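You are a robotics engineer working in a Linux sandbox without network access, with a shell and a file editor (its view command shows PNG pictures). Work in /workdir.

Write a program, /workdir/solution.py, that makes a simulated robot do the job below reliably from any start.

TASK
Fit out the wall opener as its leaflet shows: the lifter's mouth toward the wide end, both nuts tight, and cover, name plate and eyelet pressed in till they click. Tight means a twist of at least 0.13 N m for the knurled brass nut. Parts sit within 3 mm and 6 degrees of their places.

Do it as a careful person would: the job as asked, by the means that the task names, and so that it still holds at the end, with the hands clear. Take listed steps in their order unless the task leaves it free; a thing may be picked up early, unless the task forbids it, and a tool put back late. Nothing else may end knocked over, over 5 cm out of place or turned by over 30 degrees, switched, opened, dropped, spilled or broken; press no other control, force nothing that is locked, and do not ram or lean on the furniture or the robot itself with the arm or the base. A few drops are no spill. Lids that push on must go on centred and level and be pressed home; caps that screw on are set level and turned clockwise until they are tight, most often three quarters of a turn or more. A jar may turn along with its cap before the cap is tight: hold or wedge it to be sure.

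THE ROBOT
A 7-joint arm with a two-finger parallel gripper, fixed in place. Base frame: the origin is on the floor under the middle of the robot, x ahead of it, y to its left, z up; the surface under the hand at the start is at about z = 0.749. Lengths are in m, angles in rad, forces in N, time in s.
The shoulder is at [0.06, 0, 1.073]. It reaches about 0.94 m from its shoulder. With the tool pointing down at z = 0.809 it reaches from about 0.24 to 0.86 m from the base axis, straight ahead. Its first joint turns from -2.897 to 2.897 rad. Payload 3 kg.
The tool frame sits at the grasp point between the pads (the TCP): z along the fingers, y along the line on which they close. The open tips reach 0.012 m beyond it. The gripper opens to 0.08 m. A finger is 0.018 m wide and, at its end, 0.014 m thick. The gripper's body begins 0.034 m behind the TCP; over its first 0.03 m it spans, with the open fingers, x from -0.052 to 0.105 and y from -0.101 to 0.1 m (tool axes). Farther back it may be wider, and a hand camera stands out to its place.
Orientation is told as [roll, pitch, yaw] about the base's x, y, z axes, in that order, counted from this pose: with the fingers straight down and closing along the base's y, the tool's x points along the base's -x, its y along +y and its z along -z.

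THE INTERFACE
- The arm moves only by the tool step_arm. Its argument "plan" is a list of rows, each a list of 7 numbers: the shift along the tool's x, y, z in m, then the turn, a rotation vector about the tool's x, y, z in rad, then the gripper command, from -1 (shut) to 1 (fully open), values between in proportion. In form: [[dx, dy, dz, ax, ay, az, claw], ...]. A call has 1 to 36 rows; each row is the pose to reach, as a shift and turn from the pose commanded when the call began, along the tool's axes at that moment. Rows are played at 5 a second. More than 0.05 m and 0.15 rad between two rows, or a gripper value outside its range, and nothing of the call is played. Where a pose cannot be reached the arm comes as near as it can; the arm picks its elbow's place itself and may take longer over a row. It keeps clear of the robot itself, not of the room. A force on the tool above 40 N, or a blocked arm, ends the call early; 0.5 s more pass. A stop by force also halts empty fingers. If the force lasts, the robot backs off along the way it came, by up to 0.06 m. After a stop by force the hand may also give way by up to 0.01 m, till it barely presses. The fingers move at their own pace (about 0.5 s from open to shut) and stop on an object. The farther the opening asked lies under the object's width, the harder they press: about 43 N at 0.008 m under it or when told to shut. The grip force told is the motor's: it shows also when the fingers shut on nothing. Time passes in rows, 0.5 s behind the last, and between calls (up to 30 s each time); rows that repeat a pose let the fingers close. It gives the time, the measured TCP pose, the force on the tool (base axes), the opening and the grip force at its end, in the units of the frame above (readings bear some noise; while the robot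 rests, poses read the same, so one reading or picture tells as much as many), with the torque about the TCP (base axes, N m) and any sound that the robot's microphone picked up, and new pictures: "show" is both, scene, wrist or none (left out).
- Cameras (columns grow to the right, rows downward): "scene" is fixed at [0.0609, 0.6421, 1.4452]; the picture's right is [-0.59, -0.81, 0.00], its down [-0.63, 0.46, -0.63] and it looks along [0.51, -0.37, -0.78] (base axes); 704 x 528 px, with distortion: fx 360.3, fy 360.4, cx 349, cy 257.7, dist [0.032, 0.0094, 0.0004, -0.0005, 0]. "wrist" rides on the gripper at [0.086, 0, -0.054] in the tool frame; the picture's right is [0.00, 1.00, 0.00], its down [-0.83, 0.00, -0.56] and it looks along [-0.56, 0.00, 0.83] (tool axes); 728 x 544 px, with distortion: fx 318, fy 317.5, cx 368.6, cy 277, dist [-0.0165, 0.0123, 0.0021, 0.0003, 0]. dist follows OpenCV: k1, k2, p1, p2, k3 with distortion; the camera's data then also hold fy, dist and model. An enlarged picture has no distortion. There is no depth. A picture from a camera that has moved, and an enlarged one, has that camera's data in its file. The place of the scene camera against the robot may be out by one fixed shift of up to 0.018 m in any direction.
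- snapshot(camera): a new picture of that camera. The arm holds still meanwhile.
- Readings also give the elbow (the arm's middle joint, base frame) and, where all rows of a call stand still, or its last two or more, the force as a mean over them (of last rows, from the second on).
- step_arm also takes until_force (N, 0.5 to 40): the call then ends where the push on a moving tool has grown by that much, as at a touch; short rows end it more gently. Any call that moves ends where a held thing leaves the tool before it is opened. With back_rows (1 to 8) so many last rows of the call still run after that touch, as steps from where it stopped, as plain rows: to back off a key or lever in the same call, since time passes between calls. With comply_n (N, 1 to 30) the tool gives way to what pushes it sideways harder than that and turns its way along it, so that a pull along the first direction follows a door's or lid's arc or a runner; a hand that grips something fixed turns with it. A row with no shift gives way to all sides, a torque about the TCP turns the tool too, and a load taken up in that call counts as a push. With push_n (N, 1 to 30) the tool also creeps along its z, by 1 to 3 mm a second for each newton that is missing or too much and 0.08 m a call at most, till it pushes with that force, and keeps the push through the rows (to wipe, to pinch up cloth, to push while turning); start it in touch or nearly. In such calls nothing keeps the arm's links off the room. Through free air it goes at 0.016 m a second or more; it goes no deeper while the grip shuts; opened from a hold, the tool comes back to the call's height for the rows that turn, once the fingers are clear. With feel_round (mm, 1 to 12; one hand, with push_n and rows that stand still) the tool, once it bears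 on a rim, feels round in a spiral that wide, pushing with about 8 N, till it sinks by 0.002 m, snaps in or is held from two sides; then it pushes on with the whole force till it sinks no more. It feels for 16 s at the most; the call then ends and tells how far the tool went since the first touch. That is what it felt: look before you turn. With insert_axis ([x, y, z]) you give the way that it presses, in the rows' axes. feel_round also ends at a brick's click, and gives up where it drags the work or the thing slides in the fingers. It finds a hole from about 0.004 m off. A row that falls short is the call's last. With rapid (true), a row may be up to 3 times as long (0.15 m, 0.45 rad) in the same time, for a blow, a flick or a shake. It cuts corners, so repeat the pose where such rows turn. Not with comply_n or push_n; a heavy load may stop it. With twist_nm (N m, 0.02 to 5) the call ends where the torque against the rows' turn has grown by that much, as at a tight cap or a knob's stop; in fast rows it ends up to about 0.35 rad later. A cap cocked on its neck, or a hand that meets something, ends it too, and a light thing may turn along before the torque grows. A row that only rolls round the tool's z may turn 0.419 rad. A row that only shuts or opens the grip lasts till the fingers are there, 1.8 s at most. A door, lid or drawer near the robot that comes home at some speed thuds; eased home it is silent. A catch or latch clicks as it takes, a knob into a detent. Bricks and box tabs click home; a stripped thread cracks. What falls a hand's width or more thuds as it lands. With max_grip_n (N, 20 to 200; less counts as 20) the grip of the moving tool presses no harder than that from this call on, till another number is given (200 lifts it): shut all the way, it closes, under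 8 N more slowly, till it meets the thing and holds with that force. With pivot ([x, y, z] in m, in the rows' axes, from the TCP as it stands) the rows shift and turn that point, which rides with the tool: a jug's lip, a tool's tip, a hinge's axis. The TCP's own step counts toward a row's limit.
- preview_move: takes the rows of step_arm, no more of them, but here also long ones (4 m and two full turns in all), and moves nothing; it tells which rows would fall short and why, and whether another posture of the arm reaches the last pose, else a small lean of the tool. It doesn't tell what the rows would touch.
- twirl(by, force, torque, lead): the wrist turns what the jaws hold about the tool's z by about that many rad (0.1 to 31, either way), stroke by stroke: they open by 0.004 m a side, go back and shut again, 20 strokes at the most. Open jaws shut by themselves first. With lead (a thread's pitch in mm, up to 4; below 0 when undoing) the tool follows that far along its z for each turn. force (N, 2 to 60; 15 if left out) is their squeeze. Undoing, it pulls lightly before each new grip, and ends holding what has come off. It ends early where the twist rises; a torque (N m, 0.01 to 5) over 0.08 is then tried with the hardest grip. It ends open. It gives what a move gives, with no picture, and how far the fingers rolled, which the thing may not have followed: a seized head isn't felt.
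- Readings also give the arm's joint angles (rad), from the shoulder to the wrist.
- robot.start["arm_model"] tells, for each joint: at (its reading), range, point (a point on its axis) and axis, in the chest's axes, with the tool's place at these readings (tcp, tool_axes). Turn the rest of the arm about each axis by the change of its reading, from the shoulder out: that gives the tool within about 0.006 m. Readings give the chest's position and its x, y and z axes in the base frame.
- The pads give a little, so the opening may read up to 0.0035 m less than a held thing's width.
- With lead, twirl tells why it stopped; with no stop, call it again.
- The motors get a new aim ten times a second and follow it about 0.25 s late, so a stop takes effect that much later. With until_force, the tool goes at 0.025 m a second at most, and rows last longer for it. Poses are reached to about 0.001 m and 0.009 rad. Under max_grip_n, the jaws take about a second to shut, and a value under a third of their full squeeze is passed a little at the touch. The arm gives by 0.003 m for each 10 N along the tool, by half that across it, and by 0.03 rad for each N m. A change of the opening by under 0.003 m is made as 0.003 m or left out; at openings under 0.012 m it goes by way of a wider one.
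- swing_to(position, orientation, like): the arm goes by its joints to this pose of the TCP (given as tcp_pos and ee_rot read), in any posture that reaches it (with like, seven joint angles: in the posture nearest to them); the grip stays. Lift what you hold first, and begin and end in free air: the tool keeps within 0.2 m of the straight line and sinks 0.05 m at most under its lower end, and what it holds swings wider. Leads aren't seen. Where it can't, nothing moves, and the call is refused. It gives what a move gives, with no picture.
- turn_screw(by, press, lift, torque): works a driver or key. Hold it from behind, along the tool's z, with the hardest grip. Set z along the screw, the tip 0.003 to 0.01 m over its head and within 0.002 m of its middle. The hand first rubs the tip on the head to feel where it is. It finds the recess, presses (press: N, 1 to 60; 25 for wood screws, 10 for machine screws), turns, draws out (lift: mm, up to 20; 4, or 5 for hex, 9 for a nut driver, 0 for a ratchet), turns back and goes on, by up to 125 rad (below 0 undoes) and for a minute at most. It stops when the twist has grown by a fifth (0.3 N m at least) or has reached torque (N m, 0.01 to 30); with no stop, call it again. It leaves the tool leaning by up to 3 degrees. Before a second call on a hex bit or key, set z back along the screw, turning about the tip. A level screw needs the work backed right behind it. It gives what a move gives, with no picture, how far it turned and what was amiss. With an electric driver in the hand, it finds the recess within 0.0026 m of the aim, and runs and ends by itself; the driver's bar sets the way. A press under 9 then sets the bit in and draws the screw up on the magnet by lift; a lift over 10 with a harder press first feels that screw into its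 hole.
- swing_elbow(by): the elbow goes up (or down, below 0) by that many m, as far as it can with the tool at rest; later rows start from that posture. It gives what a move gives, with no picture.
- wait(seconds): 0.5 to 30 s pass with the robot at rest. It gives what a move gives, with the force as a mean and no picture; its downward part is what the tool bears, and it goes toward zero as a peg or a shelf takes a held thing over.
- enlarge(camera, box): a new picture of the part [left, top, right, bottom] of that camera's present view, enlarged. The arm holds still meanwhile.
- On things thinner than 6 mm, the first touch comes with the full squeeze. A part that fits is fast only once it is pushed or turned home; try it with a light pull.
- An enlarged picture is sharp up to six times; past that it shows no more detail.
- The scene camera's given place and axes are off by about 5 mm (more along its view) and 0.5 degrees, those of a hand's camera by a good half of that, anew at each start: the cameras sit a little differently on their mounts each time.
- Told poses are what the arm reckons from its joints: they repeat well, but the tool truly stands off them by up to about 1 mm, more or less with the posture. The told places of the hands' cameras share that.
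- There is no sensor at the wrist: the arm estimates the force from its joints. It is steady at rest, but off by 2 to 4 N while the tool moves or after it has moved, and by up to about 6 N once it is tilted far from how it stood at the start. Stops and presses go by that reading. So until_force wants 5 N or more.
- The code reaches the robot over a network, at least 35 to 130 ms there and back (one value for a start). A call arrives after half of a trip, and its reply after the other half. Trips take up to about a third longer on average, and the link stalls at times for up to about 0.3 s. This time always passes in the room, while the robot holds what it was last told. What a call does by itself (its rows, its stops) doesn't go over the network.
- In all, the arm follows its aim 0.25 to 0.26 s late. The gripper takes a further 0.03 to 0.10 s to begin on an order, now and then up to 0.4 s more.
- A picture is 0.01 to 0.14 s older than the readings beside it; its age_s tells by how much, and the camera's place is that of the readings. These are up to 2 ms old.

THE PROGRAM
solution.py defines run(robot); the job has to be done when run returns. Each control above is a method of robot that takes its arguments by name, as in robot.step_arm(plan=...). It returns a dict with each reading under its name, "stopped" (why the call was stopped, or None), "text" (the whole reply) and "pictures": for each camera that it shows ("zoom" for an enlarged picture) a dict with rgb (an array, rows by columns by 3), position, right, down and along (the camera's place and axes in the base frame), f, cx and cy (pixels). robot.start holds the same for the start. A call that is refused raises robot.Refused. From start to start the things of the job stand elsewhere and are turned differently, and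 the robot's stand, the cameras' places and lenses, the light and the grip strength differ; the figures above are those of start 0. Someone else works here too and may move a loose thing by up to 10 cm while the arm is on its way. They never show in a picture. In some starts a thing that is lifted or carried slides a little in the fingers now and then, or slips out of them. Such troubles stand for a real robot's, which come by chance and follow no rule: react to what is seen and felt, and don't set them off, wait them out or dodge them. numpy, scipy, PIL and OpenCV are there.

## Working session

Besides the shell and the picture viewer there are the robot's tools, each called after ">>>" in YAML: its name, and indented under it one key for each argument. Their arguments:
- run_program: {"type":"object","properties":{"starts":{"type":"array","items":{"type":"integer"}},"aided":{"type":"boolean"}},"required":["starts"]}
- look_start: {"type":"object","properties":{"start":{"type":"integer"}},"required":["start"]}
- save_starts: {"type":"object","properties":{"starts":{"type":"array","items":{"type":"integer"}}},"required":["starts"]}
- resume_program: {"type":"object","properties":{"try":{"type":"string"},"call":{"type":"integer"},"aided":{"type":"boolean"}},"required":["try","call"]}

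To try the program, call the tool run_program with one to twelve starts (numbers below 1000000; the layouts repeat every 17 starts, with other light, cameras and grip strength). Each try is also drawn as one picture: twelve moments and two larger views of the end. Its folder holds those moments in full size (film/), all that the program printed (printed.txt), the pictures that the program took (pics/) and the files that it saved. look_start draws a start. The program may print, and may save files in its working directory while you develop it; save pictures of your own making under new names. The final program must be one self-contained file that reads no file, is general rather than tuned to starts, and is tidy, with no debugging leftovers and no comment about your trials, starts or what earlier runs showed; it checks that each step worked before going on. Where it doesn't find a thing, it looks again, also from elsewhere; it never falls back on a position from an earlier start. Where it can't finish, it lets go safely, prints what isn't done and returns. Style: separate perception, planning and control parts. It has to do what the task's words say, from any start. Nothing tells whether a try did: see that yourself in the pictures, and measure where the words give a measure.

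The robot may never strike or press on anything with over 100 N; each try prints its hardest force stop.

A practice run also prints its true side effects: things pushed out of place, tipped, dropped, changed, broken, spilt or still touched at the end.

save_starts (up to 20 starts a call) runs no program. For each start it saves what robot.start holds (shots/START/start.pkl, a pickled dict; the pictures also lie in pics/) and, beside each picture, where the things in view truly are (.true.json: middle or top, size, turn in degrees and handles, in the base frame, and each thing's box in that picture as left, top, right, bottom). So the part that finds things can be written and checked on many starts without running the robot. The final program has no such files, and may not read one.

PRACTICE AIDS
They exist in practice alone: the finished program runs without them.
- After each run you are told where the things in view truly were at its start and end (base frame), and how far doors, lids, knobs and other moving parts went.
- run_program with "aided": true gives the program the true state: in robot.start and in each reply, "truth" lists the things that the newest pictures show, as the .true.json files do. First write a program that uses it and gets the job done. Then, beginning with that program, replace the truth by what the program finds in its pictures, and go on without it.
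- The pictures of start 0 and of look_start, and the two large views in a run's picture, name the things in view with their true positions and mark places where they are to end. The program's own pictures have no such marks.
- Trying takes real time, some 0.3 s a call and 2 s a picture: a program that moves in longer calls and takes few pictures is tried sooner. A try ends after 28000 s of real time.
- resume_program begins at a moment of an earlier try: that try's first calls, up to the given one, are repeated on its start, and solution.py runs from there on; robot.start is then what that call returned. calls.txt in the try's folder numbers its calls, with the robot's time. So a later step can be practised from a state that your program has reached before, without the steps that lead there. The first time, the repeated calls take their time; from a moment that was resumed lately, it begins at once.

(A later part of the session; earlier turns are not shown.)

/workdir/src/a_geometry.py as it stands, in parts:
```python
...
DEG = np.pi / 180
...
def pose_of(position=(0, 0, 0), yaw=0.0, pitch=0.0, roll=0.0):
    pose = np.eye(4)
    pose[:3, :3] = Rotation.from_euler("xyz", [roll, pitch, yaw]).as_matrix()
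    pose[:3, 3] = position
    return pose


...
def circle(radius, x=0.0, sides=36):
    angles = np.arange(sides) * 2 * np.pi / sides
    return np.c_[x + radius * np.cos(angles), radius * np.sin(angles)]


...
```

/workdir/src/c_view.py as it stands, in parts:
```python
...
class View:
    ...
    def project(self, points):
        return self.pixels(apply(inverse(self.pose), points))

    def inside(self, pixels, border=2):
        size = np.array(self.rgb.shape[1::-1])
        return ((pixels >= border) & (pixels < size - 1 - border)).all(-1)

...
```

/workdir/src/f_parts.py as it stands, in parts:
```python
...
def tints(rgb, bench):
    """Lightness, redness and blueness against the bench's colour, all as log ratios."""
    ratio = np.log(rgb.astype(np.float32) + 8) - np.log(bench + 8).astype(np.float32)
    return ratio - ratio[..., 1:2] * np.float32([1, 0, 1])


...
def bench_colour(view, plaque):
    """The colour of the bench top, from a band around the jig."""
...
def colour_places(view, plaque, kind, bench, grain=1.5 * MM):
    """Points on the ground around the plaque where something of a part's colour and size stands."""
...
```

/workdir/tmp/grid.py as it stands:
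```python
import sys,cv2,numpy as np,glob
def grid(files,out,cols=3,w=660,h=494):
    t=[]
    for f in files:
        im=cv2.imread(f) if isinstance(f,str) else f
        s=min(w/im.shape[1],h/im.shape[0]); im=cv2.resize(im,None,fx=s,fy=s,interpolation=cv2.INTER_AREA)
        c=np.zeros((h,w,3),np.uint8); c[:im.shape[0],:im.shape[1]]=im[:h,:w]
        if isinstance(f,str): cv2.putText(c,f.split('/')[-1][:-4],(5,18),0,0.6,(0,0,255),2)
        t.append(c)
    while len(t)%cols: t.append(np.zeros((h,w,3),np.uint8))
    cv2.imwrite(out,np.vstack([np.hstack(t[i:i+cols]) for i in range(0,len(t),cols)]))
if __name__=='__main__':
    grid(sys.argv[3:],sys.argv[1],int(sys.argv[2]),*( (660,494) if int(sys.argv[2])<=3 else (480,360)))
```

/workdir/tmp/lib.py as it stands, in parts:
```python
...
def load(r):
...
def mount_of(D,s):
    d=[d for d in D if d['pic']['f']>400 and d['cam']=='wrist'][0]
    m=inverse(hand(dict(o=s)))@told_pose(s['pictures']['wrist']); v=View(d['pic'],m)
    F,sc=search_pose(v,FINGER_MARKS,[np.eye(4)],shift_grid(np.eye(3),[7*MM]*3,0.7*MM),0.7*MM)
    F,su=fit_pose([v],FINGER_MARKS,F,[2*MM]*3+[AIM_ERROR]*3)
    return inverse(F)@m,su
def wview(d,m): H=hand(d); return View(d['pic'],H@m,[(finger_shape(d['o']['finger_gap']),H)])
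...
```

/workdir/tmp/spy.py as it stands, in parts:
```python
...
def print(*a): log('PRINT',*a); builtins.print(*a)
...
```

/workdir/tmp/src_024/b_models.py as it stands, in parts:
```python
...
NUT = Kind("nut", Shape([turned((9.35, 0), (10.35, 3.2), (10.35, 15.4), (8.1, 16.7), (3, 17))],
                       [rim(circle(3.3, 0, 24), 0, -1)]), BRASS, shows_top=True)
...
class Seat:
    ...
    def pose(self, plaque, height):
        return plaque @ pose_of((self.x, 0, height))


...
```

```bash
cd /workdir && sed -n 355,470p runs/026_start54/log.txt | cut -c1-260; ls runs/026_start54/pics | tail -n 40
```

```text
   #268 step_ 4  632.4 [0.629, 0.4596, 0.94] [ 0.2  0.1 58.6] F [ 1.5  0.  -0.3] Tz -0.1 0.0266 0.0   
   #269 swing 0  637.2 [0.4053, 0.5303, 1.0227] [-1.00e-01  3.42e+01 -1.23e+02] F [0.6 0.7 0.4] Tz 0.01 0.0266 0.1 [ 0.9  0.1  0.1  2.3 -0.   0.1 -3.1]  
   #270 step_ 2 {'max_grip_n': 200} 638.6 [0.4053, 0.5303, 1.0226] [-1.00e-01  3.42e+01 -1.23e+02] F [0.6 0.8 0.3] Tz 0.01 0.08 0.0   
   #271 snapshot wrist  pic 46
seen [('nut', [0.425, 0.572, 0.74], 0.8)]
   #272 enlarge wrist [305, 228, 426, 319] pic 47
confirm [('eyelet', [0.4284, 0.5716, 0.7399], 0, 0, 0.31, 1.0), ('nut', [0.4265, 0.5718, 0.7399], 0, 0, 0.67, 1.0)]
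PLAN second nut True Grip(width=0.0206, tips=0.0075, yaw=0.0, x=0.0, y=0.0, cost=0.0, play=0.011, leans=(-0.2792526803190927, 0.7853981633974483)) 0.6 lean 0
   #273 swing 0  643.8 [0.427, 0.5719, 0.9399] [-1.000e-01 -2.000e-01  1.141e+02] F [ 1.1 -0.3 -1.1] Tz -0.04 0.08 0.1 [ 1.   0.5  0.   1.7 -0.   0.9 -1. ]  
   #274 step_ 5  645.4 [0.4263, 0.5711, 0.7996] [ 0.000e+00 -1.000e-01  1.141e+02] F [-0.8  0.4  0.1] Tz -0.14 0.08 0.1   
   #275 step_ 2 {'max_grip_n': 200} 646.8 [0.4262, 0.5711, 0.7996] [ 0.000e+00 -1.000e-01  1.142e+02] F [-0.8  0.4  0.1] Tz -0.15 0.0316 0.0   
   #276 enlarge wrist [280, 237, 466, 375] pic 48
confirm [('eyelet', [0.4251, 0.5704, 0.7399], 0, 0, 0.34, 1.0), ('nut', [0.4258, 0.5731, 0.7399], 0, 0, 0.85, 1.0)]
   #277 step_ 4  648.6 [0.4262, 0.573, 0.78] [ 0.000e+00 -1.000e-01  1.142e+02] F [ 0.2  1.  -0.1] Tz -0.06 0.0316 0.1   
   #278 step_ 12 {'until_force': 9} 651.6 [0.4262, 0.5726, 0.7596] [ 0.000e+00 -1.000e-01  1.142e+02] F [ 1.   1.2 -1.1] Tz 0.03 0.0316 0.1 [ 1.   0.8  0.   1.6 -0.1  0.7 -1. ]  
   #279 step_ 2 {'max_grip_n': 200} 652.9 [0.4262, 0.5726, 0.7595] [ 0.000e+00 -1.000e-01  1.137e+02] F [ 1.   0.4 -1.8] Tz 0.09 0.0196 28.5   
   #280 step_ 17  655.8 [0.4948, 0.559, 0.8138] [1.000e-01 0.000e+00 1.188e+02] F [ 1.   0.9 -0.2] Tz -0.09 0.0 21.7 [ 0.9  0.8  0.   1.5 -0.   0.8 -1.1] stopped in row 9: the held thing left the tool; the commanded pose is now the measured one 
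PRINT Setback: the nut slipped out of the fingers.
   #281 step_ 2 {'max_grip_n': 200} 656.9 [0.495, 0.5589, 0.8141] [0.000e+00 1.000e-01 1.187e+02] F [0.9 1.  0.4] Tz -0.1 0.0 21.7   
   #282 step_ 4  658.3 [0.4949, 0.5586, 0.8541] [0.000e+00 1.000e-01 1.187e+02] F [ 0.9  1.3 -0.4] Tz -0.19 0.0 22.5   
   #283 step_ 4  661.1 [0.495, 0.5586, 0.9395] [0.000e+00 1.000e-01 1.187e+02] F [ 0.8  0.7 -1.1] Tz -0.18 0.0 21.7   
   #284 swing 0  662.6 [0.6301, 0.5393, 0.9396] [ 0.  -7.8 90. ] F [ 0.4  1.8 -0.6] Tz -0.03 0.0 22.5 [ 0.7  0.9  0.   1.1  0.1  1.1 -0.9]  
   #285 step_ 4  664.0 [0.6296, 0.5394, 0.8446] [-0.1 -8.  90. ] F [ 0.9  0.7 -0.9] Tz -0.07 0.0 21.8   
   #286 step_ 2 {'max_grip_n': 200} 665.4 [0.6294, 0.5396, 0.8449] [-0.1 -8.  90. ] F [ 0.9  0.7 -0.8] Tz -0.07 0.08 0.0   
   #287 enlarge wrist [190, 126, 559, 401] pic 49
follow [-0.1  -0.23 -0.12  0.    0.   -0.79] 0.95
seated [ 0.  -0.2  2.1  4.7 -4.8  0. ] 0.01 0.11 0.51
   #288 step_ 4  667.2 [0.6296, 0.5391, 0.9396] [-0.2 -8.  90. ] F [ 0.4 -0.4  0.1] Tz -0.01 0.08 0.2   
   #289 swing 0  671.2 [0.4711, 0.5258, 1.0234] [ 1.000e-01  3.410e+01 -1.278e+02] F [0.5 0.3 0. ] Tz -0.23 0.08 0.0 [ 0.8  0.2  0.1  2.1 -0.1  0.2 -3.1]  
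   #290 snapshot wrist  pic 50
seen []
   #291 swing 0  673.1 [0.5899, 0.5437, 1.0605] [ 1.00e-01  3.40e+01 -1.34e+02] F [0.4 0.4 1.1] Tz -0.2 0.08 0.1 [ 0.7  0.4  0.1  1.7 -0.1  0.4 -3.1]  
   #292 enlarge wrist [307, 232, 429, 322] pic 51
   #293 swing 0  676.4 [0.6769, 0.4462, 1.025] [-1.000e-01 -4.100e+00  1.158e+02] F [ 0.9  2.3 -0.6] Tz -0.13 0.08 0.0 [ 0.6  0.8 -0.   1.1  0.1  1.3 -1.4]  
   #294 enlarge wrist [309, 231, 430, 322] pic 52
   #295 swing 0  679.4 [0.5159, 0.4743, 1.0257] [ 0.  -4.1 46. ] F [-0.2  0.6 -0.4] Tz 0.03 0.08 0.1 [0.8 0.3 0.  1.8 0.  1.  0. ]  
   #296 enlarge wrist [308, 231, 429, 322] pic 53
   #297 swing 0  681.8 [0.4746, 0.5877, 1.0247] [ 0.  -3.8 -4.1] F [ 1.3  0.  -1.3] Tz -0.02 0.08 0.0 [ 1.   0.6 -0.   1.4 -0.1  1.2  1.1]  
   #298 enlarge wrist [308, 233, 429, 324] pic 54
   trial eyelet 156 0.93 [0.6291 0.5768 0.7704] [ 0. -0.  1.] 0
   trial eyelet 156 0.87 [0.6292 0.5765 0.7704] [0. 0. 1.] 103
   trial eyelet 158 0.85 [0.6289 0.5765 0.7704] [0. 0. 1.] 51
   trial eyelet 14 0.57 [0.6289 0.5769 0.7707] [ 0.04 -0.05  1.  ] -51
   trial eyelet 22 0.59 [0.6292 0.577  0.7705] [ 0.   -0.06  1.  ] -103
   trial eyelet 157 0.85 [0.6288 0.5767 0.7704] [ 0. -0.  1.] 0
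   trial eyelet 155 0.85 [0.6294 0.5767 0.7704] [0. 0. 1.] 154
   trial eyelet 154 0.84 [0.6294 0.5769 0.7704] [ 0. -0.  1.] -154
   trial eyelet 153 0.78 [0.6296 0.5766 0.7704] [-0.  0.  1.] 166
   trial eyelet -22 0.4 [0.6293 0.5781 0.7691] [ 0.01 -0.3   0.95] -84
   trial eyelet -2 0.0 [0.6313 0.5793 0.7624] [ 0.04 -0.11  0.99] -56
   trial eyelet 153 0.74 [0.6286 0.5772 0.7703] [ 0. -0.  1.] -28
   trial nut -7 0.45 [0.6292 0.5755 0.774 ] [-0.13 -0.1   0.99] 156
   trial nut -9 0.44 [0.6282 0.5764 0.7739] [-0.07 -0.16  0.99] -53
   trial nut -2 0.47 [0.6283 0.5774 0.773 ] [-0.1  -0.14  0.99] -104
   trial nut -3 0.46 [0.6297 0.577  0.7735] [0.19 0.25 0.95] 51
   trial nut -10 0.43 [0.6294 0.5772 0.7732] [ 0.3  -0.03  0.95] 0
   trial nut -9 0.44 [0.6292 0.5771 0.7738] [0.2  0.25 0.95] 30
   trial nut -3 0.46 [0.6279 0.5758 0.7748] [ 0.15 -0.14  0.98] -29
   trial nut -6 0.45 [0.6287 0.5771 0.7739] [-0.02  0.28  0.96] 102
   trial nut -17 0.41 [0.6297 0.5768 0.7756] [-0.33 -0.76  0.56] -113
   trial nut -12 0.43 [0.6288 0.5768 0.7743] [0.18 0.29 0.94] 56
   trial nut -10 0.42 [0.6289 0.5774 0.7759] [ 0.24 -0.59  0.78] -63
   trial nut -1 0.45 [0.629  0.5773 0.7762] [-0.03 -0.65  0.76] -85
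confirm [('eyelet', [0.6289, 0.5765, 0.7624], 51, 0, 0.85, 0.96), ('nut', [0.6292, 0.5828, 0.7697], -85, 40, 0.45, 0.96)]
   #299 swing 0  694.3 [0.6107, 0.4293, 1.0604] [   0.2   33.8 -141.6] F [1.  1.4 1.5] Tz -0.13 0.08 0.1 [ 0.7  0.3  0.   2.  -0.   0.3 -3.1]  
   #300 enlarge wrist [307, 231, 429, 322] pic 55
   #301 swing 0  697.6 [0.6836, 0.3201, 1.0256] [ 1.00e-01 -4.00e+00  1.08e+02] F [ 1.   1.5 -1.5] Tz -0.12 0.08 0.0 [ 0.5  0.5 -0.   1.5  0.1  1.2 -1.5]  
   #302 enlarge wrist [308, 232, 429, 322] pic 56
   #303 swing 0  700.6 [0.5276, 0.3701, 1.0256] [-0.2 -4.2 38.1] F [-0.1 -0.1 -0.8] Tz 0.07 0.08 0.1 [ 0.7  0.2 -0.   2.  -0.   0.9  0. ]  
   #304 enlarge wrist [309, 231, 430, 322] pic 57
   #305 swing 0  703.6 [0.5216, 0.5329, 1.0257] [ -0.2  -3.8 -31.8] F [ 0.1  0.2 -1.6] Tz -0.16 0.08 0.1 [ 0.9  0.5  0.   1.4 -0.1  1.2  1.5]  
   #306 enlarge wrist [309, 232, 430, 323] pic 58
   trial eyelet -5 0.49 [0.63   0.4619 0.7795] [-0.22 -0.31  0.92] -136
   trial eyelet -7 0.48 [0.6285 0.4634 0.78  ] [ 0.12 -0.52  0.85] -103
   trial eyelet -16 0.45 [0.6301 0.4623 0.7793] [-0.22 -0.34  0.91] -151
   trial eyelet -6 0.47 [0.6297 0.4618 0.7766] [-0.27 -0.25  0.93] -162
   trial eyelet -26 0.4 [0.6282 0.4611 0.7767] [ 0.08 -0.1   0.99] 0
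   trial eyelet -11 0.46 [0.6288 0.4604 0.7767] [-0.06  0.03  1.  ] 154
   trial eyelet -17 0.43 [0.6285 0.4609 0.7784] [ 0.11 -0.01  0.99] 102
   trial eyelet -15 0.44 [0.6292 0.4626 0.7796] [-0.11 -0.38  0.92] -103
   trial eyelet 0 0.49 [0.6299 0.4633 0.7799] [-0.19 -0.45  0.88] -118
   trial eyelet -14 0.43 [0.6271 0.4618 0.7757] [ 0.12 -0.17  0.98] -2
   trial eyelet -7 0.46 [0.6279 0.4606 0.7756] [0.05 0.04 1.  ] 51
   trial eyelet -23 0.41 [0.6282 0.4634 0.781 ] [ 0.18 -0.68  0.71] -80
   trial nut 67 0.85 [0.6293 0.46   0.7839] [0.03 0.   1.  ] 0
   trial nut 17 0.68 [0.6282 0.459  0.774 ] [-0.01  0.06  1.  ] -51
   trial nut 19 0.71 [0.6297 0.4589 0.7753] [-0.06 -0.01  1.  ] -103
   trial nut 71 0.81 [0.6293 0.4598 0.7849] [ 0.   -0.01  1.  ] -154
   trial nut 72 0.81 [0.6291 0.4595 0.7846] [ 0.04 -0.    1.  ] 103
   trial nut 45 0.69 [0.6284 0.4597 0.7856] [ 0.16 -0.02  0.99] 0
   trial nut 74 0.81 [0.629  0.4596 0.7844] [ 0.04 -0.    1.  ] 51
   trial nut 72 0.8 [0.6295 0.4596 0.7844] [ 0.03 -0.    1.  ] 154
   trial nut 6 0.56 [0.6275 0.4595 0.7797] [ 0.26 -0.28  0.92] -54
   trial nut 6 0.57 [0.6286 0.4594 0.7802] [ 0.12 -0.31  0.94] -81
   trial nut 12 0.55 [0.6291 0.4597 0.7842] [-0.04 -0.04 -1.  ] 0
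   trial nut -6 0.48 [0.6287 0.46   0.7828] [ 0.31 -0.33  0.89] -57
confirm [('eyelet', [0.6314, 0.4668, 0.7729], -118, 29, 0.49, 1.0), ('nut', [0.6287, 0.4596, 0.7759], 51, 2, 0.81, 1.0)]
PLAN right second nut Grip(width=0.0206, tips=0.0075, yaw=0.0, x=0.0, y=0.0, cost=0.0, play=0.011, leans=(-0.2792526803190927, 0.7853981633974483)) 13.5 lean 0 0 tilt 2 1
   #307 swing 0  713.0 [0.628, 0.461, 0.9397] [ -2.2   0.1 -68.6] F [ 0.1  0.  -1.4] Tz -0.04 0.08 0.0 [ 0.7  0.7 -0.   1.3  0.   1.1  1.9]  
   #308 step_ 4  715.2 [0.63, 0.4591, 0.8296] [ -2.2   0.1 -68.6] F [ 1.   0.1 -0.9] Tz -0.07 0.08 0.0   
   #309 step_ 2 {'max_grip_n': 200} 716.4 [0.6299, 0.4591, 0.8295] [ -1.7   0.3 -68.6] F [ 1.  -0.2 -0.8] Tz -0.09 0.0316 0.0   
   #310 step_ 3  717.6 [0.6291, 0.4594, 0.8099] [ -1.9  -0.2 -69. ] F [0.2 0.  0.9] Tz 0.13 0.0316 0.0   
   #311 step_ 12 {'until_force': 9} 720.6 [0.6297, 0.4595, 0.7902] [ -1.9  -0.2 -69. ] F [ 1.6  0.5 -0.9] Tz 0.0 0.0316 0.0 [ 0.7  1.  -0.   1.3  0.   0.9  1.9]  
   #312 step_ 2 {'max_grip_n': 200} 721.9 [0.6296, 0.4595, 0.7902] [ -1.7  -0.2 -69. ] F [ 1.2  0.4 -0.5] Tz 0.08 0.0204 28.3   
   #313 step_ 15  726.7 [0.4979, 0.4929, 0.7941] [  1.2  -0.3 -50.3] F [ 1.  -0.3  1.6] Tz 0.03 0.0204 27.9 [ 0.8  0.7  0.   1.8 -0.1  0.6  1.8] stopped in row 15: the force on the tool passed its limit at 55 N (the readings are from a {'stops so far': '1, the
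PRINT Setback: the arm was stopped while it carried the nut.
   #314 step_ 7  730.9 [0.495, 0.4921, 0.7943] [  0.6   0.  -50.5] F [1.  0.2 1.1] Tz -0.2 0.0204 28.2  stopped in row 7: the force on the tool passed its limit at 55 N (the readings are from af {'stops so far': '2, the hardest at 55 N'}
   #315 step_ 23 {'until_force': 6} 732.2 [0.4949, 0.492, 0.7943] [  0.6   0.  -50.4] F [ 1.2  0.4 -1.6] Tz -0.16 0.0204 27.7 [ 0.8  0.7  0.   1.8 -0.1  0.6  1.8] stopped in row 3: the force on the tool changed by as much as was asked; the commanded pos {'stop
   #316 step_ 2 {'max_grip_n': 200} 733.4 [0.4953, 0.4927, 0.7945] [  0.7   0.  -50.4] F [ 0.4 -0.8 -1.5] Tz -0.23 0.0316 0.9   {'stops so far': '2, the hardest at 55 N'}
   #317 step_ 4  734.9 [0.4951, 0.4918, 0.8342] [  0.8   0.  -50.4] F [ 0.9  1.2 -0.3] Tz -0.09 0.0313 0.1   {'stops so far': '2, the hardest at 55 N'}
   #318 step_ 2 {'max_grip_n': 200} 735.9 [0.495, 0.4918, 0.8341] [  0.8   0.  -50.4] F [ 0.9  1.1 -0.2] Tz -0.09 0.0313 0.0   {'stops so far': '2, the hardest at 55 N'}
   #319 step_ 4  737.4 [0.495, 0.4921, 0.874] [  0.8   0.  -50.4] F [ 1.4  0.7 -1.1] Tz -0.37 0.0313 0.0   {'stops so far': '2, the hardest at 55 N'}
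   #320 step_ 3  738.6 [0.495, 0.4921, 0.9396] [  0.8   0.  -50.4] F [ 0.7  0.9 -0.5] Tz -0.06 0.0313 0.1   {'stops so far': '2, the hardest at 55 N'}
   #321 swing 0  741.8 [0.5332, 0.2815, 1.0236] [ 0.2 34.  30.9] F [ 1.   0.2 -1.5] Tz -0.11 0.0313 0.1 [ 0.5  0.4  0.   1.5 -0.   1.7  0. ]  {'stops so far': '2, the hardest at 55 N'}
   #322 step_ 2 {'max_grip_n': 200} 743.5 [0.5331, 0.2816, 1.0236] [ 0.1 34.  30.8] F [ 0.9  0.2 -1.8] Tz -0.04 0.08 0.1   {'stops so far': '2, the hardest at 55 N'}
   #323 snapshot wrist  pic 59
405_wrist.json
405_wrist.png
407_wrist.json
407_wrist.png
409_wrist.json
409_wrist.png
411_wrist.json
411_wrist.png
413_wrist.json
413_wrist.png
415_wrist.json
415_wrist.png
417_wrist.json
417_wrist.png
419_wrist.json
419_wrist.png
426_zoom.json
426_zoom.png
433_zoom.json
433_zoom.png
438_wrist.json
438_wrist.png
440_wrist.json
440_wrist.png
442_wrist.json
442_wrist.png
444_wrist.json
444_wrist.png
446_wrist.json
446_wrist.png
448_wrist.json
448_wrist.png
450_wrist.json
450_wrist.png
452_wrist.json
452_wrist.png
454_wrist.json
454_wrist.png
458_wrist.json
458_wrist.png
```

```bash
cd /workdir && cat src/b_models.py && cat tmp/lib.py && cat tmp/spy.py
```

```text
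# ======================================================================================
# Models of the kit and the hand (mm). A part's origin is the middle of its underside.
# The plaque's origin lies in its top face, with x toward the wide end.
# ======================================================================================

def inset(outline, width):
    edges = unit(np.roll(outline, -1, 0) - outline)
    after = np.c_[-edges[:, 1], edges[:, 0]]
    before = np.roll(after, 1, 0)
    return outline + width * (after + before) / (1 + (after * before).sum(1))[:, None]


def chamfered(outline, height, chamfer, **options):
    ends = inset(outline, chamfer)
    return Solid(at_height(ends, 0), at_height(outline, chamfer), at_height(outline, height - chamfer),
                 at_height(ends, height), **options)


def across_y(profile, half_width):
    """Corners of an (x, z) profile drawn out to both sides along y."""
    profile = np.array(profile, float)
    return np.vstack([np.insert(profile, 1, y, axis=1) for y in (-half_width, half_width)])


SILHOUETTE_ONLY = np.pi

PLAQUE_OUTLINE = mirrored([
    (140.3, 0.5), (140, 13), (139, 27), (137.4, 36), (134.8, 46), (131.6, 53.2), (126.8, 58.9),
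    (120.4, 63.7), (114, 66.6), (105, 69.3), (98, 70.7), (84, 72.2), (75, 72.3), (65, 71.6),
    (53.6, 70), (36.8, 66.4), (21.4, 61.8), (8.8, 57.4), (-17.8, 46.6), (-36.4, 38), (-42, 34.6),
    (-47.8, 29.2), (-55.4, 27.4), (-70, 26), (-84, 24.5), (-93, 23.8), (-101.2, 24.1),
    (-108.6, 28.2), (-115.2, 32.8), (-120.8, 35), (-129.4, 34.8), (-136, 29.4), (-138.8, 23.1),
    (-140, 14), (-140.3, 0.5)]) - [0.3, 0]
PLAQUE_HEIGHT = 28.8 * MM
JIG_OUTLINE, JIG_HEIGHT = mirrored([(161, 91), (-161, 91)]), 18 * MM
POCKET_X, SLOT_X, HOLE_X, STUD_XS, STUD_TOP = 52, 108, -117.1, (0, -72), 14
SLOT_OUTLINE = mirrored([(13.4, 30.4), (-3.8, 30.4), (-13.4, 20.8)]) + [SLOT_X, 0]
PLAQUE = Shape([turned((3, 0), (3, STUD_TOP), x=x, crease=SILHOUETTE_ONLY) for x in STUD_XS],
               [rim(PLAQUE_OUTLINE, -0.5, -1, 4), rim(SLOT_OUTLINE, -0.7, 1),
                rim(circle(20.45, POCKET_X, 72), -0.7, 1), rim(circle(7.35, HOLE_X), -0.5, 1)])

SLAB = Shape([block((-140, 140), (-72, 72), (-20, -0.8))])

PLATE_OUTLINE = mirrored([(13, 30), (-3.7, 30), (-13, 20.7)])
LIFTER_CORNERS = np.vstack([circle(12.4, 36.1, 24), circle(12.4, -36.1, 24),
                            mirrored([(13.9, 21.2), (-13.9, 21.2)])])
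LIFTER_OUTLINE = LIFTER_CORNERS[ConvexHull(LIFTER_CORNERS).vertices]
HOOD = [(13, 3), (13, 24), (2, 24), (-7, 19.4), (-13.2, 9.6), (-13.2, 3)]


@dataclass(eq=False)
class Kind:
    """A kind of part. Its colour is the mean and spread of `tints` against the bench;
    `shows_top` tells whether its shape lets top and underside be told apart."""
    name: str
    shape: Shape
    colour: tuple
    is_round: bool = True
    shows_top: bool = False

    def __post_init__(self):
        self.corners = np.vstack([solid.corners for solid in self.shape.solids])
        self.radius = np.linalg.norm(self.corners[:, :2], axis=1).max()
        self.height = self.corners[:, 2].max()
        self.middle = np.array([0, 0, self.height / 2])
        self.waist = (self.shape.solids[-1].corners[:, 2].min() + self.height) / 2
        outline = ConvexHull(self.corners[:, :2])
        self.area, self.inner_radius = outline.volume, -outline.equations[:, 2].max()


BRASS = ((0, 0.33, -0.6), (0.9, 0.18, 0.28))
MAGNET = Kind("magnet", Shape([turned((11.5, 0), (12.5, 1.1), (12.5, 8.6), (11.4, 9.8))]),
              ((0.25, 0.15, 0.13), (0.7, 0.08, 0.12)))
COVER = Kind("cover", Shape([turned((19, 0), (19.95, 1), (19.95, 13.6), (19.45, 14.7), (18.8, 15.3),
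                                    crease=SILHOUETTE_ONLY)]),
             ((-0.55, 0.37, 0.02), (0.35, 0.1, 0.08)))
PLATE = Kind("name plate", Shape([chamfered(PLATE_OUTLINE, 14, 0.7)]),
             ((-0.4, -0.17, -0.05), (0.3, 0.1, 0.09)), is_round=False)
EYELET = Kind("eyelet", Shape([turned((7, 0), (7, 8)), turned((12, 8), (12, 16))],
                              [rim(circle(4.4, 0, 24), 16, 1), rim(circle(4.4, 0, 24), 0, -1)]),
              BRASS, shows_top=True)
LIFTER = Kind("lifter",
              Shape([chamfered(LIFTER_OUTLINE, 5, 0.5, crease=SILHOUETTE_ONLY),
                     Solid(across_y(HOOD, 20), crease=SILHOUETTE_ONLY)],
                    [rim(circle(3.6, x, 16), 5, 0) for x in (-36, 36)]),
              ((-0.85, 0.19, 0.11), (0.4, 0.08, 0.09)), is_round=False, shows_top=True)
NUT = Kind("nut", Shape([turned((9.35, 0), (10.35, 3.2), (10.35, 15.4), (8.1, 16.7), (3, 17))],
                       [rim(circle(3.3, 0, 24), 0, -1)]), BRASS, shows_top=True)
KINDS = (MAGNET, COVER, PLATE, EYELET, LIFTER, NUT)
NUT_PITCH = 1 * MM


@dataclass(frozen=True)
class Seat:
    """A part's place on the plaque: the height of its underside as it enters, and at home."""
    name: str
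    kind: Kind
    x: float
    mouth: float
    home: float

    @property
    def clicks(self):
        return self.kind in (COVER, PLATE, EYELET)

    def pose(self, plaque, height):
        return plaque @ pose_of((self.x, 0, height))


LEAFLET = [Seat(name, kind, x * MM, mouth * MM, home * MM) for name, kind, x, mouth, home in (
    ("magnet", MAGNET, POCKET_X, -5, -15),
    ("cover", COVER, POCKET_X, 0, -5),
    ("name plate", PLATE, SLOT_X, 0, -5),
    ("eyelet", EYELET, HOLE_X, 0, -8),
    ("lifter", LIFTER, np.mean(STUD_XS), STUD_TOP, 0),
    ("first nut", NUT, STUD_XS[0], STUD_TOP, 5.7),
    ("second nut", NUT, STUD_XS[1], STUD_TOP, 5.7))]

FULL_OPENING = 80 * MM


def finger_shape(gap):
    """The fingers at an opening, in the hand's frame."""
    solids = []
    for side in (-1, 1):
        inner = side * gap / MM / 2
        solids.append(block((-10, 10), (inner - side, inner + side * 15), (-12.5, 9)))
        solids.append(Solid(np.array([(x, inner + side * y, z) for x in (-12, 12)
                                      for y, z in ((7, 6), (15, 6), (7, 45), (30, 34), (30, 45))], float)))
    return Shape(solids)


# The edges of the fully open fingers that the hand camera sees, in the hand's frame.
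FINGER_MARKS = Shape([], [
    line(np.array(corners) * [1, side, 1], -side * polarity, 0.7) for side in (-1, 1)
    for corners, polarity in (([(-9, 41, -9.2), (-9, 48.3, -9.2)], 1),
                              ([(-9, 49.15, -8), (-9, 49.15, 4.5)], 1),
                              ([(-9, 54, -8), (-9, 54, 4.5)], 0),
                              ([(-7, 48.5, 5.5), (7, 48.5, 5.5)], 1),
                              ([(9, 47.5, 5.5), (9, 41, 5.5)], 1))])
import sys,glob,pickle,json,os; sys.path.insert(0,'/workdir/tmp')
for _f in sorted(glob.glob('/workdir/src/[a-y]_*.py')): exec(compile(open(_f).read(),_f,'exec'))
from grid import grid
def keep(*a,**k): pass
def log(*a): pass
def draw(v,shape,pose,col=(0,0,255),im=None):
    im=v.rgb[...,::-1].copy() if im is None else im
    rows,px,n,s=v.edges(shape,inverse(v.pose)@pose)
    for p in px: cv2.circle(im,tuple(np.round(p*16).astype(int)),20,col,-1,cv2.LINE_AA,4)
    return im
np.set_printoptions(suppress=True,linewidth=170)
def hand(d): r,p,y=d['o']['ee_rot']; return pose_of(d['o']['tcp_pos'],y,p,r)
def load(r):
    r=r if r.startswith('runs') else glob.glob(f'/workdir/runs/{r}')[0]
    if os.path.exists(r+'/data.pkl'): Z=pickle.load(open(r+'/data.pkl','rb'))
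    else:
        Z=dict(data=[]); f=open(r+'/stream.pkl','rb')
        while True:
            try: x=pickle.load(f)
            except Exception: break
            if x[0]=='start': Z['start']=x[1]
            elif x[0]=='pic': Z['data'].append(x[1])
            else: Z['data'][-1].setdefault('kept',{})[x[1]]=x[2]
    for d in Z['data']: d['pic']['rgb']=cv2.imdecode(d['pic']['rgb'],1)
    return Z['data'],Z['start']
NAMES={'pot magnet':'magnet','walnut magnet cover':'cover','green name plate':'name plate','brass hanging eyelet':'eyelet','hooded iron lifter':'lifter','knurled brass nut':'nut'}
def mount_of(D,s):
    d=[d for d in D if d['pic']['f']>400 and d['cam']=='wrist'][0]
    m=inverse(hand(dict(o=s)))@told_pose(s['pictures']['wrist']); v=View(d['pic'],m)
    F,sc=search_pose(v,FINGER_MARKS,[np.eye(4)],shift_grid(np.eye(3),[7*MM]*3,0.7*MM),0.7*MM)
    F,su=fit_pose([v],FINGER_MARKS,F,[2*MM]*3+[AIM_ERROR]*3)
    return inverse(F)@m,su
def wview(d,m): H=hand(d); return View(d['pic'],H@m,[(finger_shape(d['o']['finger_gap']),H)])
def truth_plaque(D):
    t=[t for d in D for t in d['truth'] or [] if t['name']=='opener plaque'][0]; return pose_of((*t['centre'][:2],0.7688),t['yaw']*DEG)
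def rebuild(r):
    D,s=load(r); m,su=mount_of(D,s)
    V=[wview(d,m) for d in D if d['pic']['f']<400 and d['cam']=='wrist'][:9]; shots=[V[0:3],V[3:6],V[6:9]]
    b=Bench(); sc=s['pictures']['scene']; b.guess_plaque([View(sc,told_pose(sc))]); c=b.measure_plaque(V,inverse(m)[:3,3]); m=m@c
    for v in V: v.pose=v.pose@c
    sg=[x for vs in (shots[1],shots[0],shots[2]) for x in b.note_parts(vs[0])]
    b.note_standing(shots,sg)
    return D,s,m,b,Kinematics(s)
def show_terrain(T,out):
    h=(np.clip((T.heights-T.table)/0.08,0,1)*255).astype(np.uint8)
    im=cv2.applyColorMap(cv2.resize(h[300:2100,300:2100],None,fx=.5,fy=.5,interpolation=cv2.INTER_NEAREST),cv2.COLORMAP_TURBO)[::-1]
    if out: cv2.imwrite(out,im)
    return im
def small(r):
    Z=pickle.load(open(f'/workdir/tmp/small/{r}/data.pkl','rb'))
    for d in Z['data']: d['pic']['rgb']=cv2.imdecode(d['pic']['rgb'],1)
    return Z['data'],Z['start']
SMALL=sorted(os.listdir('/workdir/tmp/small'))


import pickle, builtins, time as _time
_LOG=open('log.txt','w')
def log(*a): builtins.print(*a,file=_LOG,flush=True)
_DATA=open('stream.pkl','wb')
def _put(x): pickle.dump(x,_DATA); _DATA.flush()
def keep(tag,**k): _put(('kept',tag,k))
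def print(*a): log('PRINT',*a); builtins.print(*a)
_KNOWN={'stopped','text','clock','tcp_pos','ee_rot','contact_force','mean force','ft_torque','finger_gap','grip_force','joint angles','elbow','chest position','chest axes','pictures','truth',"joints allow a turn about the tool's z of"}
class Spy:
    def __init__(s,robot):
        s._r=robot; s.start=robot.start; s.Refused=robot.Refused; s.n=0; s.last={k:v for k,v in robot.start.items() if k!='pictures'}; s.data=[]; s.truth=robot.start.get('truth')
    def __getattr__(s,name):
        f=getattr(s._r,name)
        def call(**k):
            try: o=f(**k)
            except s._r.Refused as e: log('   REFUSED',name,e); raise
            s.n+=1
            if o.get('truth'): s.truth=o['truth']
            if name in('snapshot','enlarge'):
                p=dict(list(o['pictures'].values())[0]); p['rgb']=cv2.imencode('.png',p['rgb'])[1]
                _put(('pic',dict(n=s.n,cam=k['camera'],pic=p,o=s.last,truth=o.get('truth')))); s.data.append(0); log('   #%d'%s.n,name,k.get('camera'),k.get('box',''),'pic',len(s.data)-1)
            elif 'tcp_pos' in o:
                s.last={k:v for k,v in o.items() if k!='pictures'}
                log('   #%d'%s.n,name[:5],len(k.get('plan',[])),{a:b for a,b in k.items() if a not in('plan','position','orientation','like')} or '',o['clock'],o['tcp_pos'],np.round(np.array(o['ee_rot'])/DEG,1),'F',np.round(o.get('mean force',o['contact_force']),1),'Tz',o['ft_torque'][2],o['finger_gap'],o['grip_force'],np.round(o['joint angles'],1) if name!='step_arm' or len(k['plan'])>7 else '',(o['stopped'] or '')[:90],{a:str(b)[:60] for a,b in o.items() if a not in _KNOWN and not a.startswith('stopped')} or '')
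            return o
        return call
_run=run
def run(robot):
    global SPY
    SPY=Spy(robot); t=_time.process_time(); _put(('start',robot.start)); import resource
    try: _run(SPY)
    finally: log('cpu',round(_time.process_time()-t),'MB',resource.getrusage(0).ru_maxrss>>10)
```

```bash
cd /workdir && cat > tmp/t57.py <<'EOF'
exec(open('/workdir/tmp/lib.py').read())
D,s=load('026_start54')
for i in (49,50,51,59):
    d=D[i]; print(i,[(t['name'][:12],np.round(t['centre'],3).tolist(),t.get('tilt')) for t in d['truth'] or [] if 'nut' in t['name'] or 'plaque' in t['name']])
im=np.hstack([D[50]['pic']['rgb'][...,::-1],D[49]['pic']['rgb'][...,::-1]])
cv2.imwrite('/workdir/tmp/o.png',im)
EOF
python tmp/t57.py
```

```text
49 [('walnut magne', [0.629, 0.408, 0.772], 0), ('knurled bras', [0.493, 0.601, 0.748], 180), ('knurled bras', [0.629, 0.46, 0.783], 0), ('opener plaqu', [0.629, 0.46, 0.766], 0)]
50 [('walnut magne', [0.629, 0.408, 0.772], 0), ('knurled bras', [0.493, 0.601, 0.748], 180), ('knurled bras', [0.629, 0.46, 0.783], 0), ('opener plaqu', [0.629, 0.46, 0.766], 0)]
51 [('walnut magne', [0.629, 0.408, 0.772], 0), ('knurled bras', [0.493, 0.601, 0.748], 180), ('knurled bras', [0.629, 0.46, 0.783], 0), ('opener plaqu', [0.629, 0.46, 0.766], 0)]
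59 [('walnut magne', [0.508, 0.443, 0.778], 13), ('knurled bras', [0.494, 0.601, 0.749], 180), ('knurled bras', [0.489, 0.492, 0.787], 13), ('opener plaqu', [0.493, 0.492, 0.77], 13), ('walnut slat', [0.55, 0.003, 0.758], 0)]Traceback (most recent call last):
  File "/workdir/tmp/t57.py", line 5, in <module>
    im=np.hstack([D[50]['pic']['rgb'][...,::-1],D[49]['pic']['rgb'][...,::-1]])
    return _nx.concatenate(arrs, 1, dtype=dtype, casting=casting)
           ~~~~~~~~~~~~~~~^^^^^^^^^^^^^^^^^^^^^^^^^^^^^^^^^^^^^^^
ValueError: all the input array dimensions except for the concatenation axis must match exactly, but along dimension 0, the array at index 0 has size 544 and the array at index 1 has size 543
```

View /workdir/tmp/o.png

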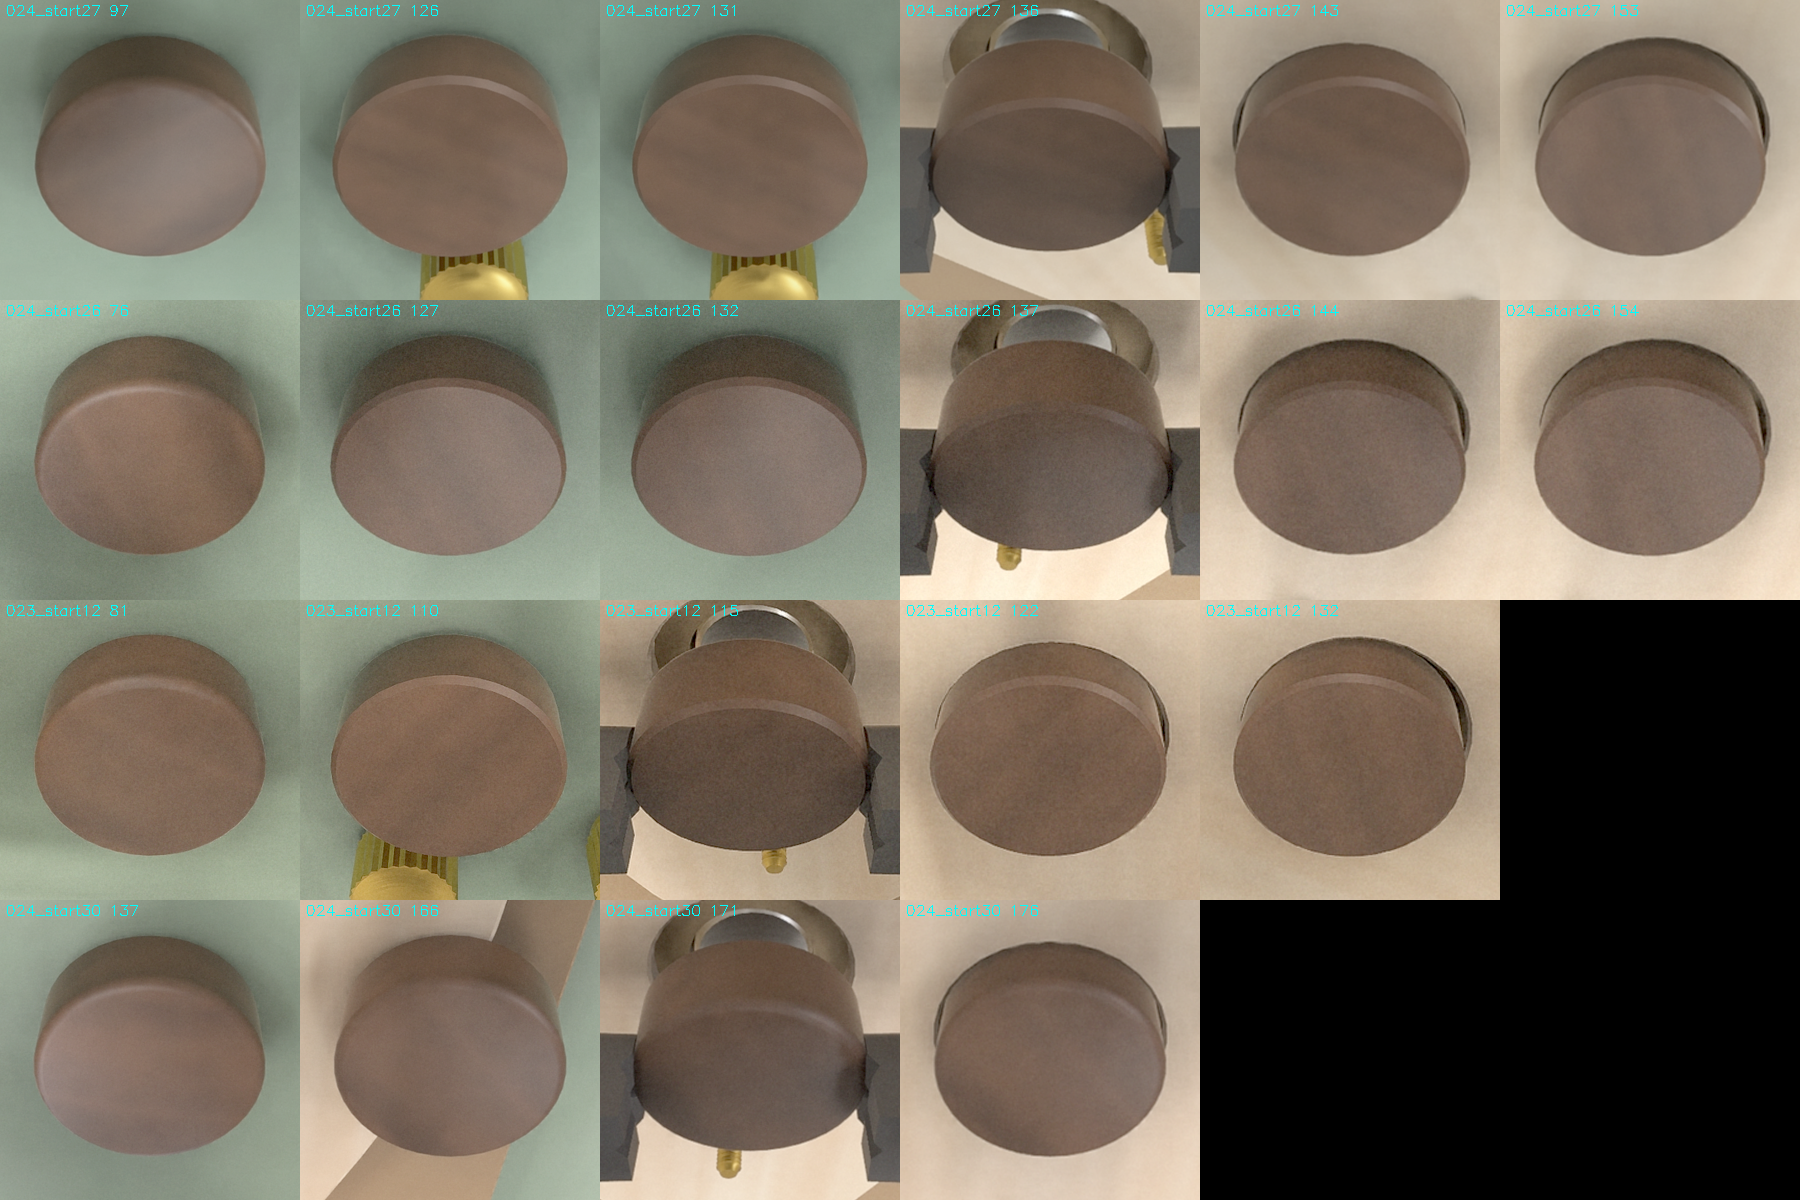

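```bash
cd /workdir && cat > tmp/t57.py <<'EOF'
exec(open('/workdir/tmp/lib.py').read())
D,s=load('026_start54')
m,su=mount_of(D,s)
v=wview(D[50],m)
pl=pose_of((0.629,0.46,0.7688),-90*DEG)
col=bench_colour(v,pl); print(col)
im=v.rgb[...,::-1].copy()
for p in colour_places(v,pl,NUT,col):
    print(p); cv2.circle(im,tuple(v.project(p[None])[0].astype(int)),4,(0,0,255),1)
print(v.project(np.array([[0.493,0.601,0.748]])))
cv2.imwrite('/workdir/tmp/o.png',cv2.resize(im,None,fx=1.6,fy=1.6))
EOF
python tmp/t57.py
```

```text
[123.069954 133.86935  106.13695 ]
[0.63270916 0.45722881 0.7688    ]
[0.62717937 0.57611945 0.7688    ]
[0.64238631 0.45584636 0.7688    ]
[0.61611977 0.574737   0.7688    ]
[[345.0040739  250.00426679]]
```

View /workdir/tmp/o.png

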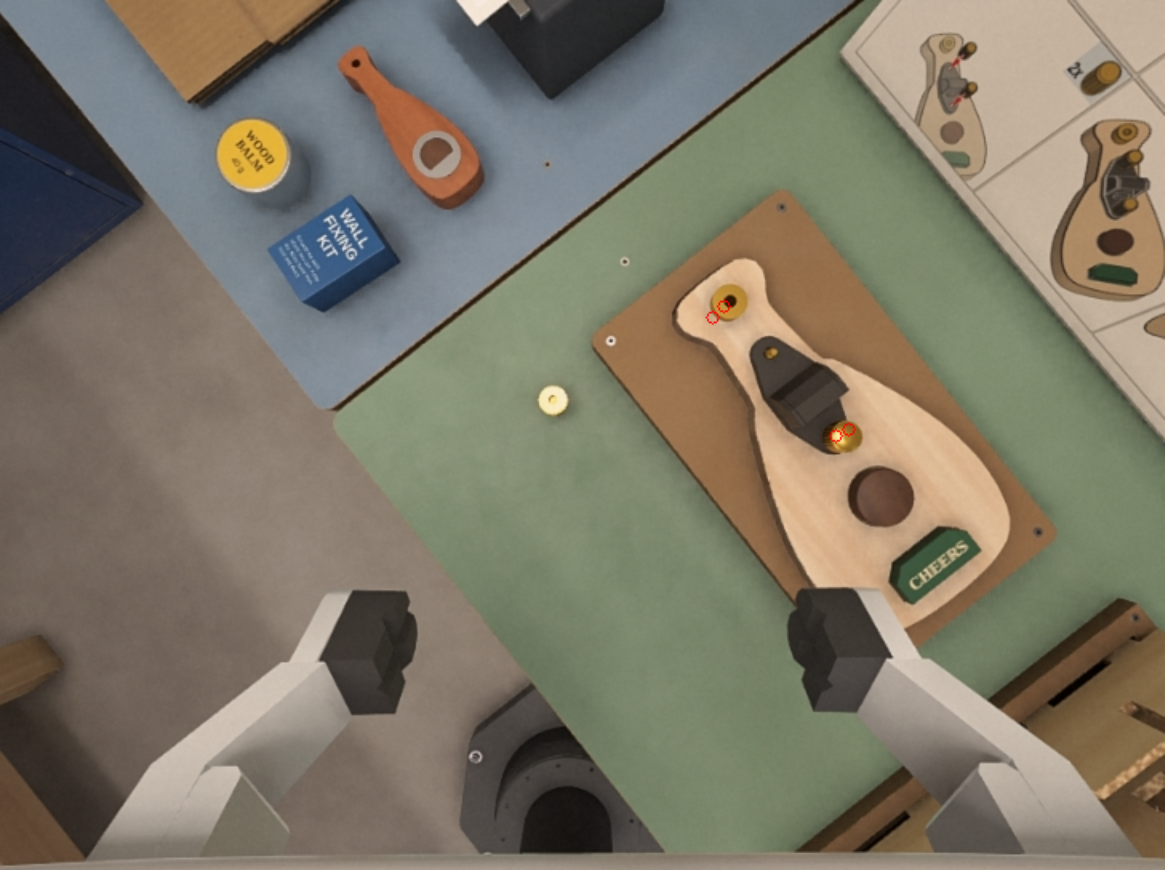

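```bash
cd /workdir && cat > tmp/t57.py <<'EOF'
exec(open('/workdir/tmp/lib.py').read())
D,s=load('026_start54')
m,su=mount_of(D,s)
pl=pose_of((0.629,0.46,0.7688),-90*DEG)
col=bench_colour(wview(D[50],m),pl)
T=np.array([0.493,0.601,0.756]); ims=[]
for i in range(49,75):
    if D[i]['pic']['f']>400: continue
    v=wview(D[i],m); px=v.project(T[None])[0]
    if not v.inside(px[None],25)[0]: continue
    x,y=px.astype(int); rgb=v.smooth[y,x+5]
    ray=T-v.pose[:3,3]
    hit=[p for p in colour_places(v,pl,NUT,col) if np.linalg.norm(p[:2]-T[:2])<0.012]
    print(i,'off vertical',round(np.degrees(np.arctan2(np.hypot(*ray[:2]),-ray[2]))),ray.round(2),rgb.round(),tints(rgb,col).round(2),len(hit))
    ims.append(cv2.resize(v.rgb[y-24:y+24,x-24:x+24,::-1],(192,192),interpolation=cv2.INTER_CUBIC))
cv2.imwrite('/workdir/tmp/o.png',np.vstack([np.hstack(ims[:6]),np.hstack(ims[6:12])]))
EOF
python tmp/t57.py
```

```text
50 off vertical 6 [-0.    0.04 -0.36] [249. 235. 188.] [0.14 0.54 0.  ] 0
59 off vertical 43 [-0.01  0.34 -0.36] [87. 62. 24.] [ 0.39 -0.71 -0.58] 1
60 off vertical 43 [ 0.03  0.33 -0.36] [218. 208. 201.] [0.13 0.42 0.19] 0
61 off vertical 46 [ 0.    0.38 -0.36] [103.  72.  29.] [ 0.41 -0.57 -0.55] 1
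62 off vertical 21 [-0.01  0.14 -0.36] [218. 177.  82.] [ 0.28  0.26 -0.5 ] 1
63 off vertical 22 [ 0.03  0.14 -0.36] [252. 225. 106.] [ 0.19  0.5  -0.5 ] 2
64 off vertical 26 [-0.01  0.18 -0.36] [249. 192.  81.] [ 0.33  0.34 -0.59] 1
65 off vertical 9 [-0.01 -0.06 -0.36] [208. 177.  87.] [ 0.23  0.26 -0.45] 1
66 off vertical 9 [ 0.03 -0.05 -0.36] [242. 224. 147.] [ 0.15  0.49 -0.19] 1
67 off vertical 4 [-0.01 -0.02 -0.36] [240. 201.  96.] [ 0.25  0.39 -0.48] 1
70 off vertical 45 [-0.01  0.36 -0.36] [100.  70.  26.] [ 0.4  -0.59 -0.61] 1
71 off vertical 44 [ 0.02  0.35 -0.36] [73. 48. 16.] [ 0.44 -0.92 -0.66] 0
72 off vertical 47 [-0.01  0.39 -0.36] [82. 56. 18.] [ 0.42 -0.8  -0.68] 1
73 off vertical 23 [-0.02  0.16 -0.36] [242. 191.  83.] [ 0.31  0.34 -0.56] 2
74 off vertical 23 [ 0.02  0.16 -0.36] [219. 173.  76.] [ 0.3   0.25 -0.56] 2
```

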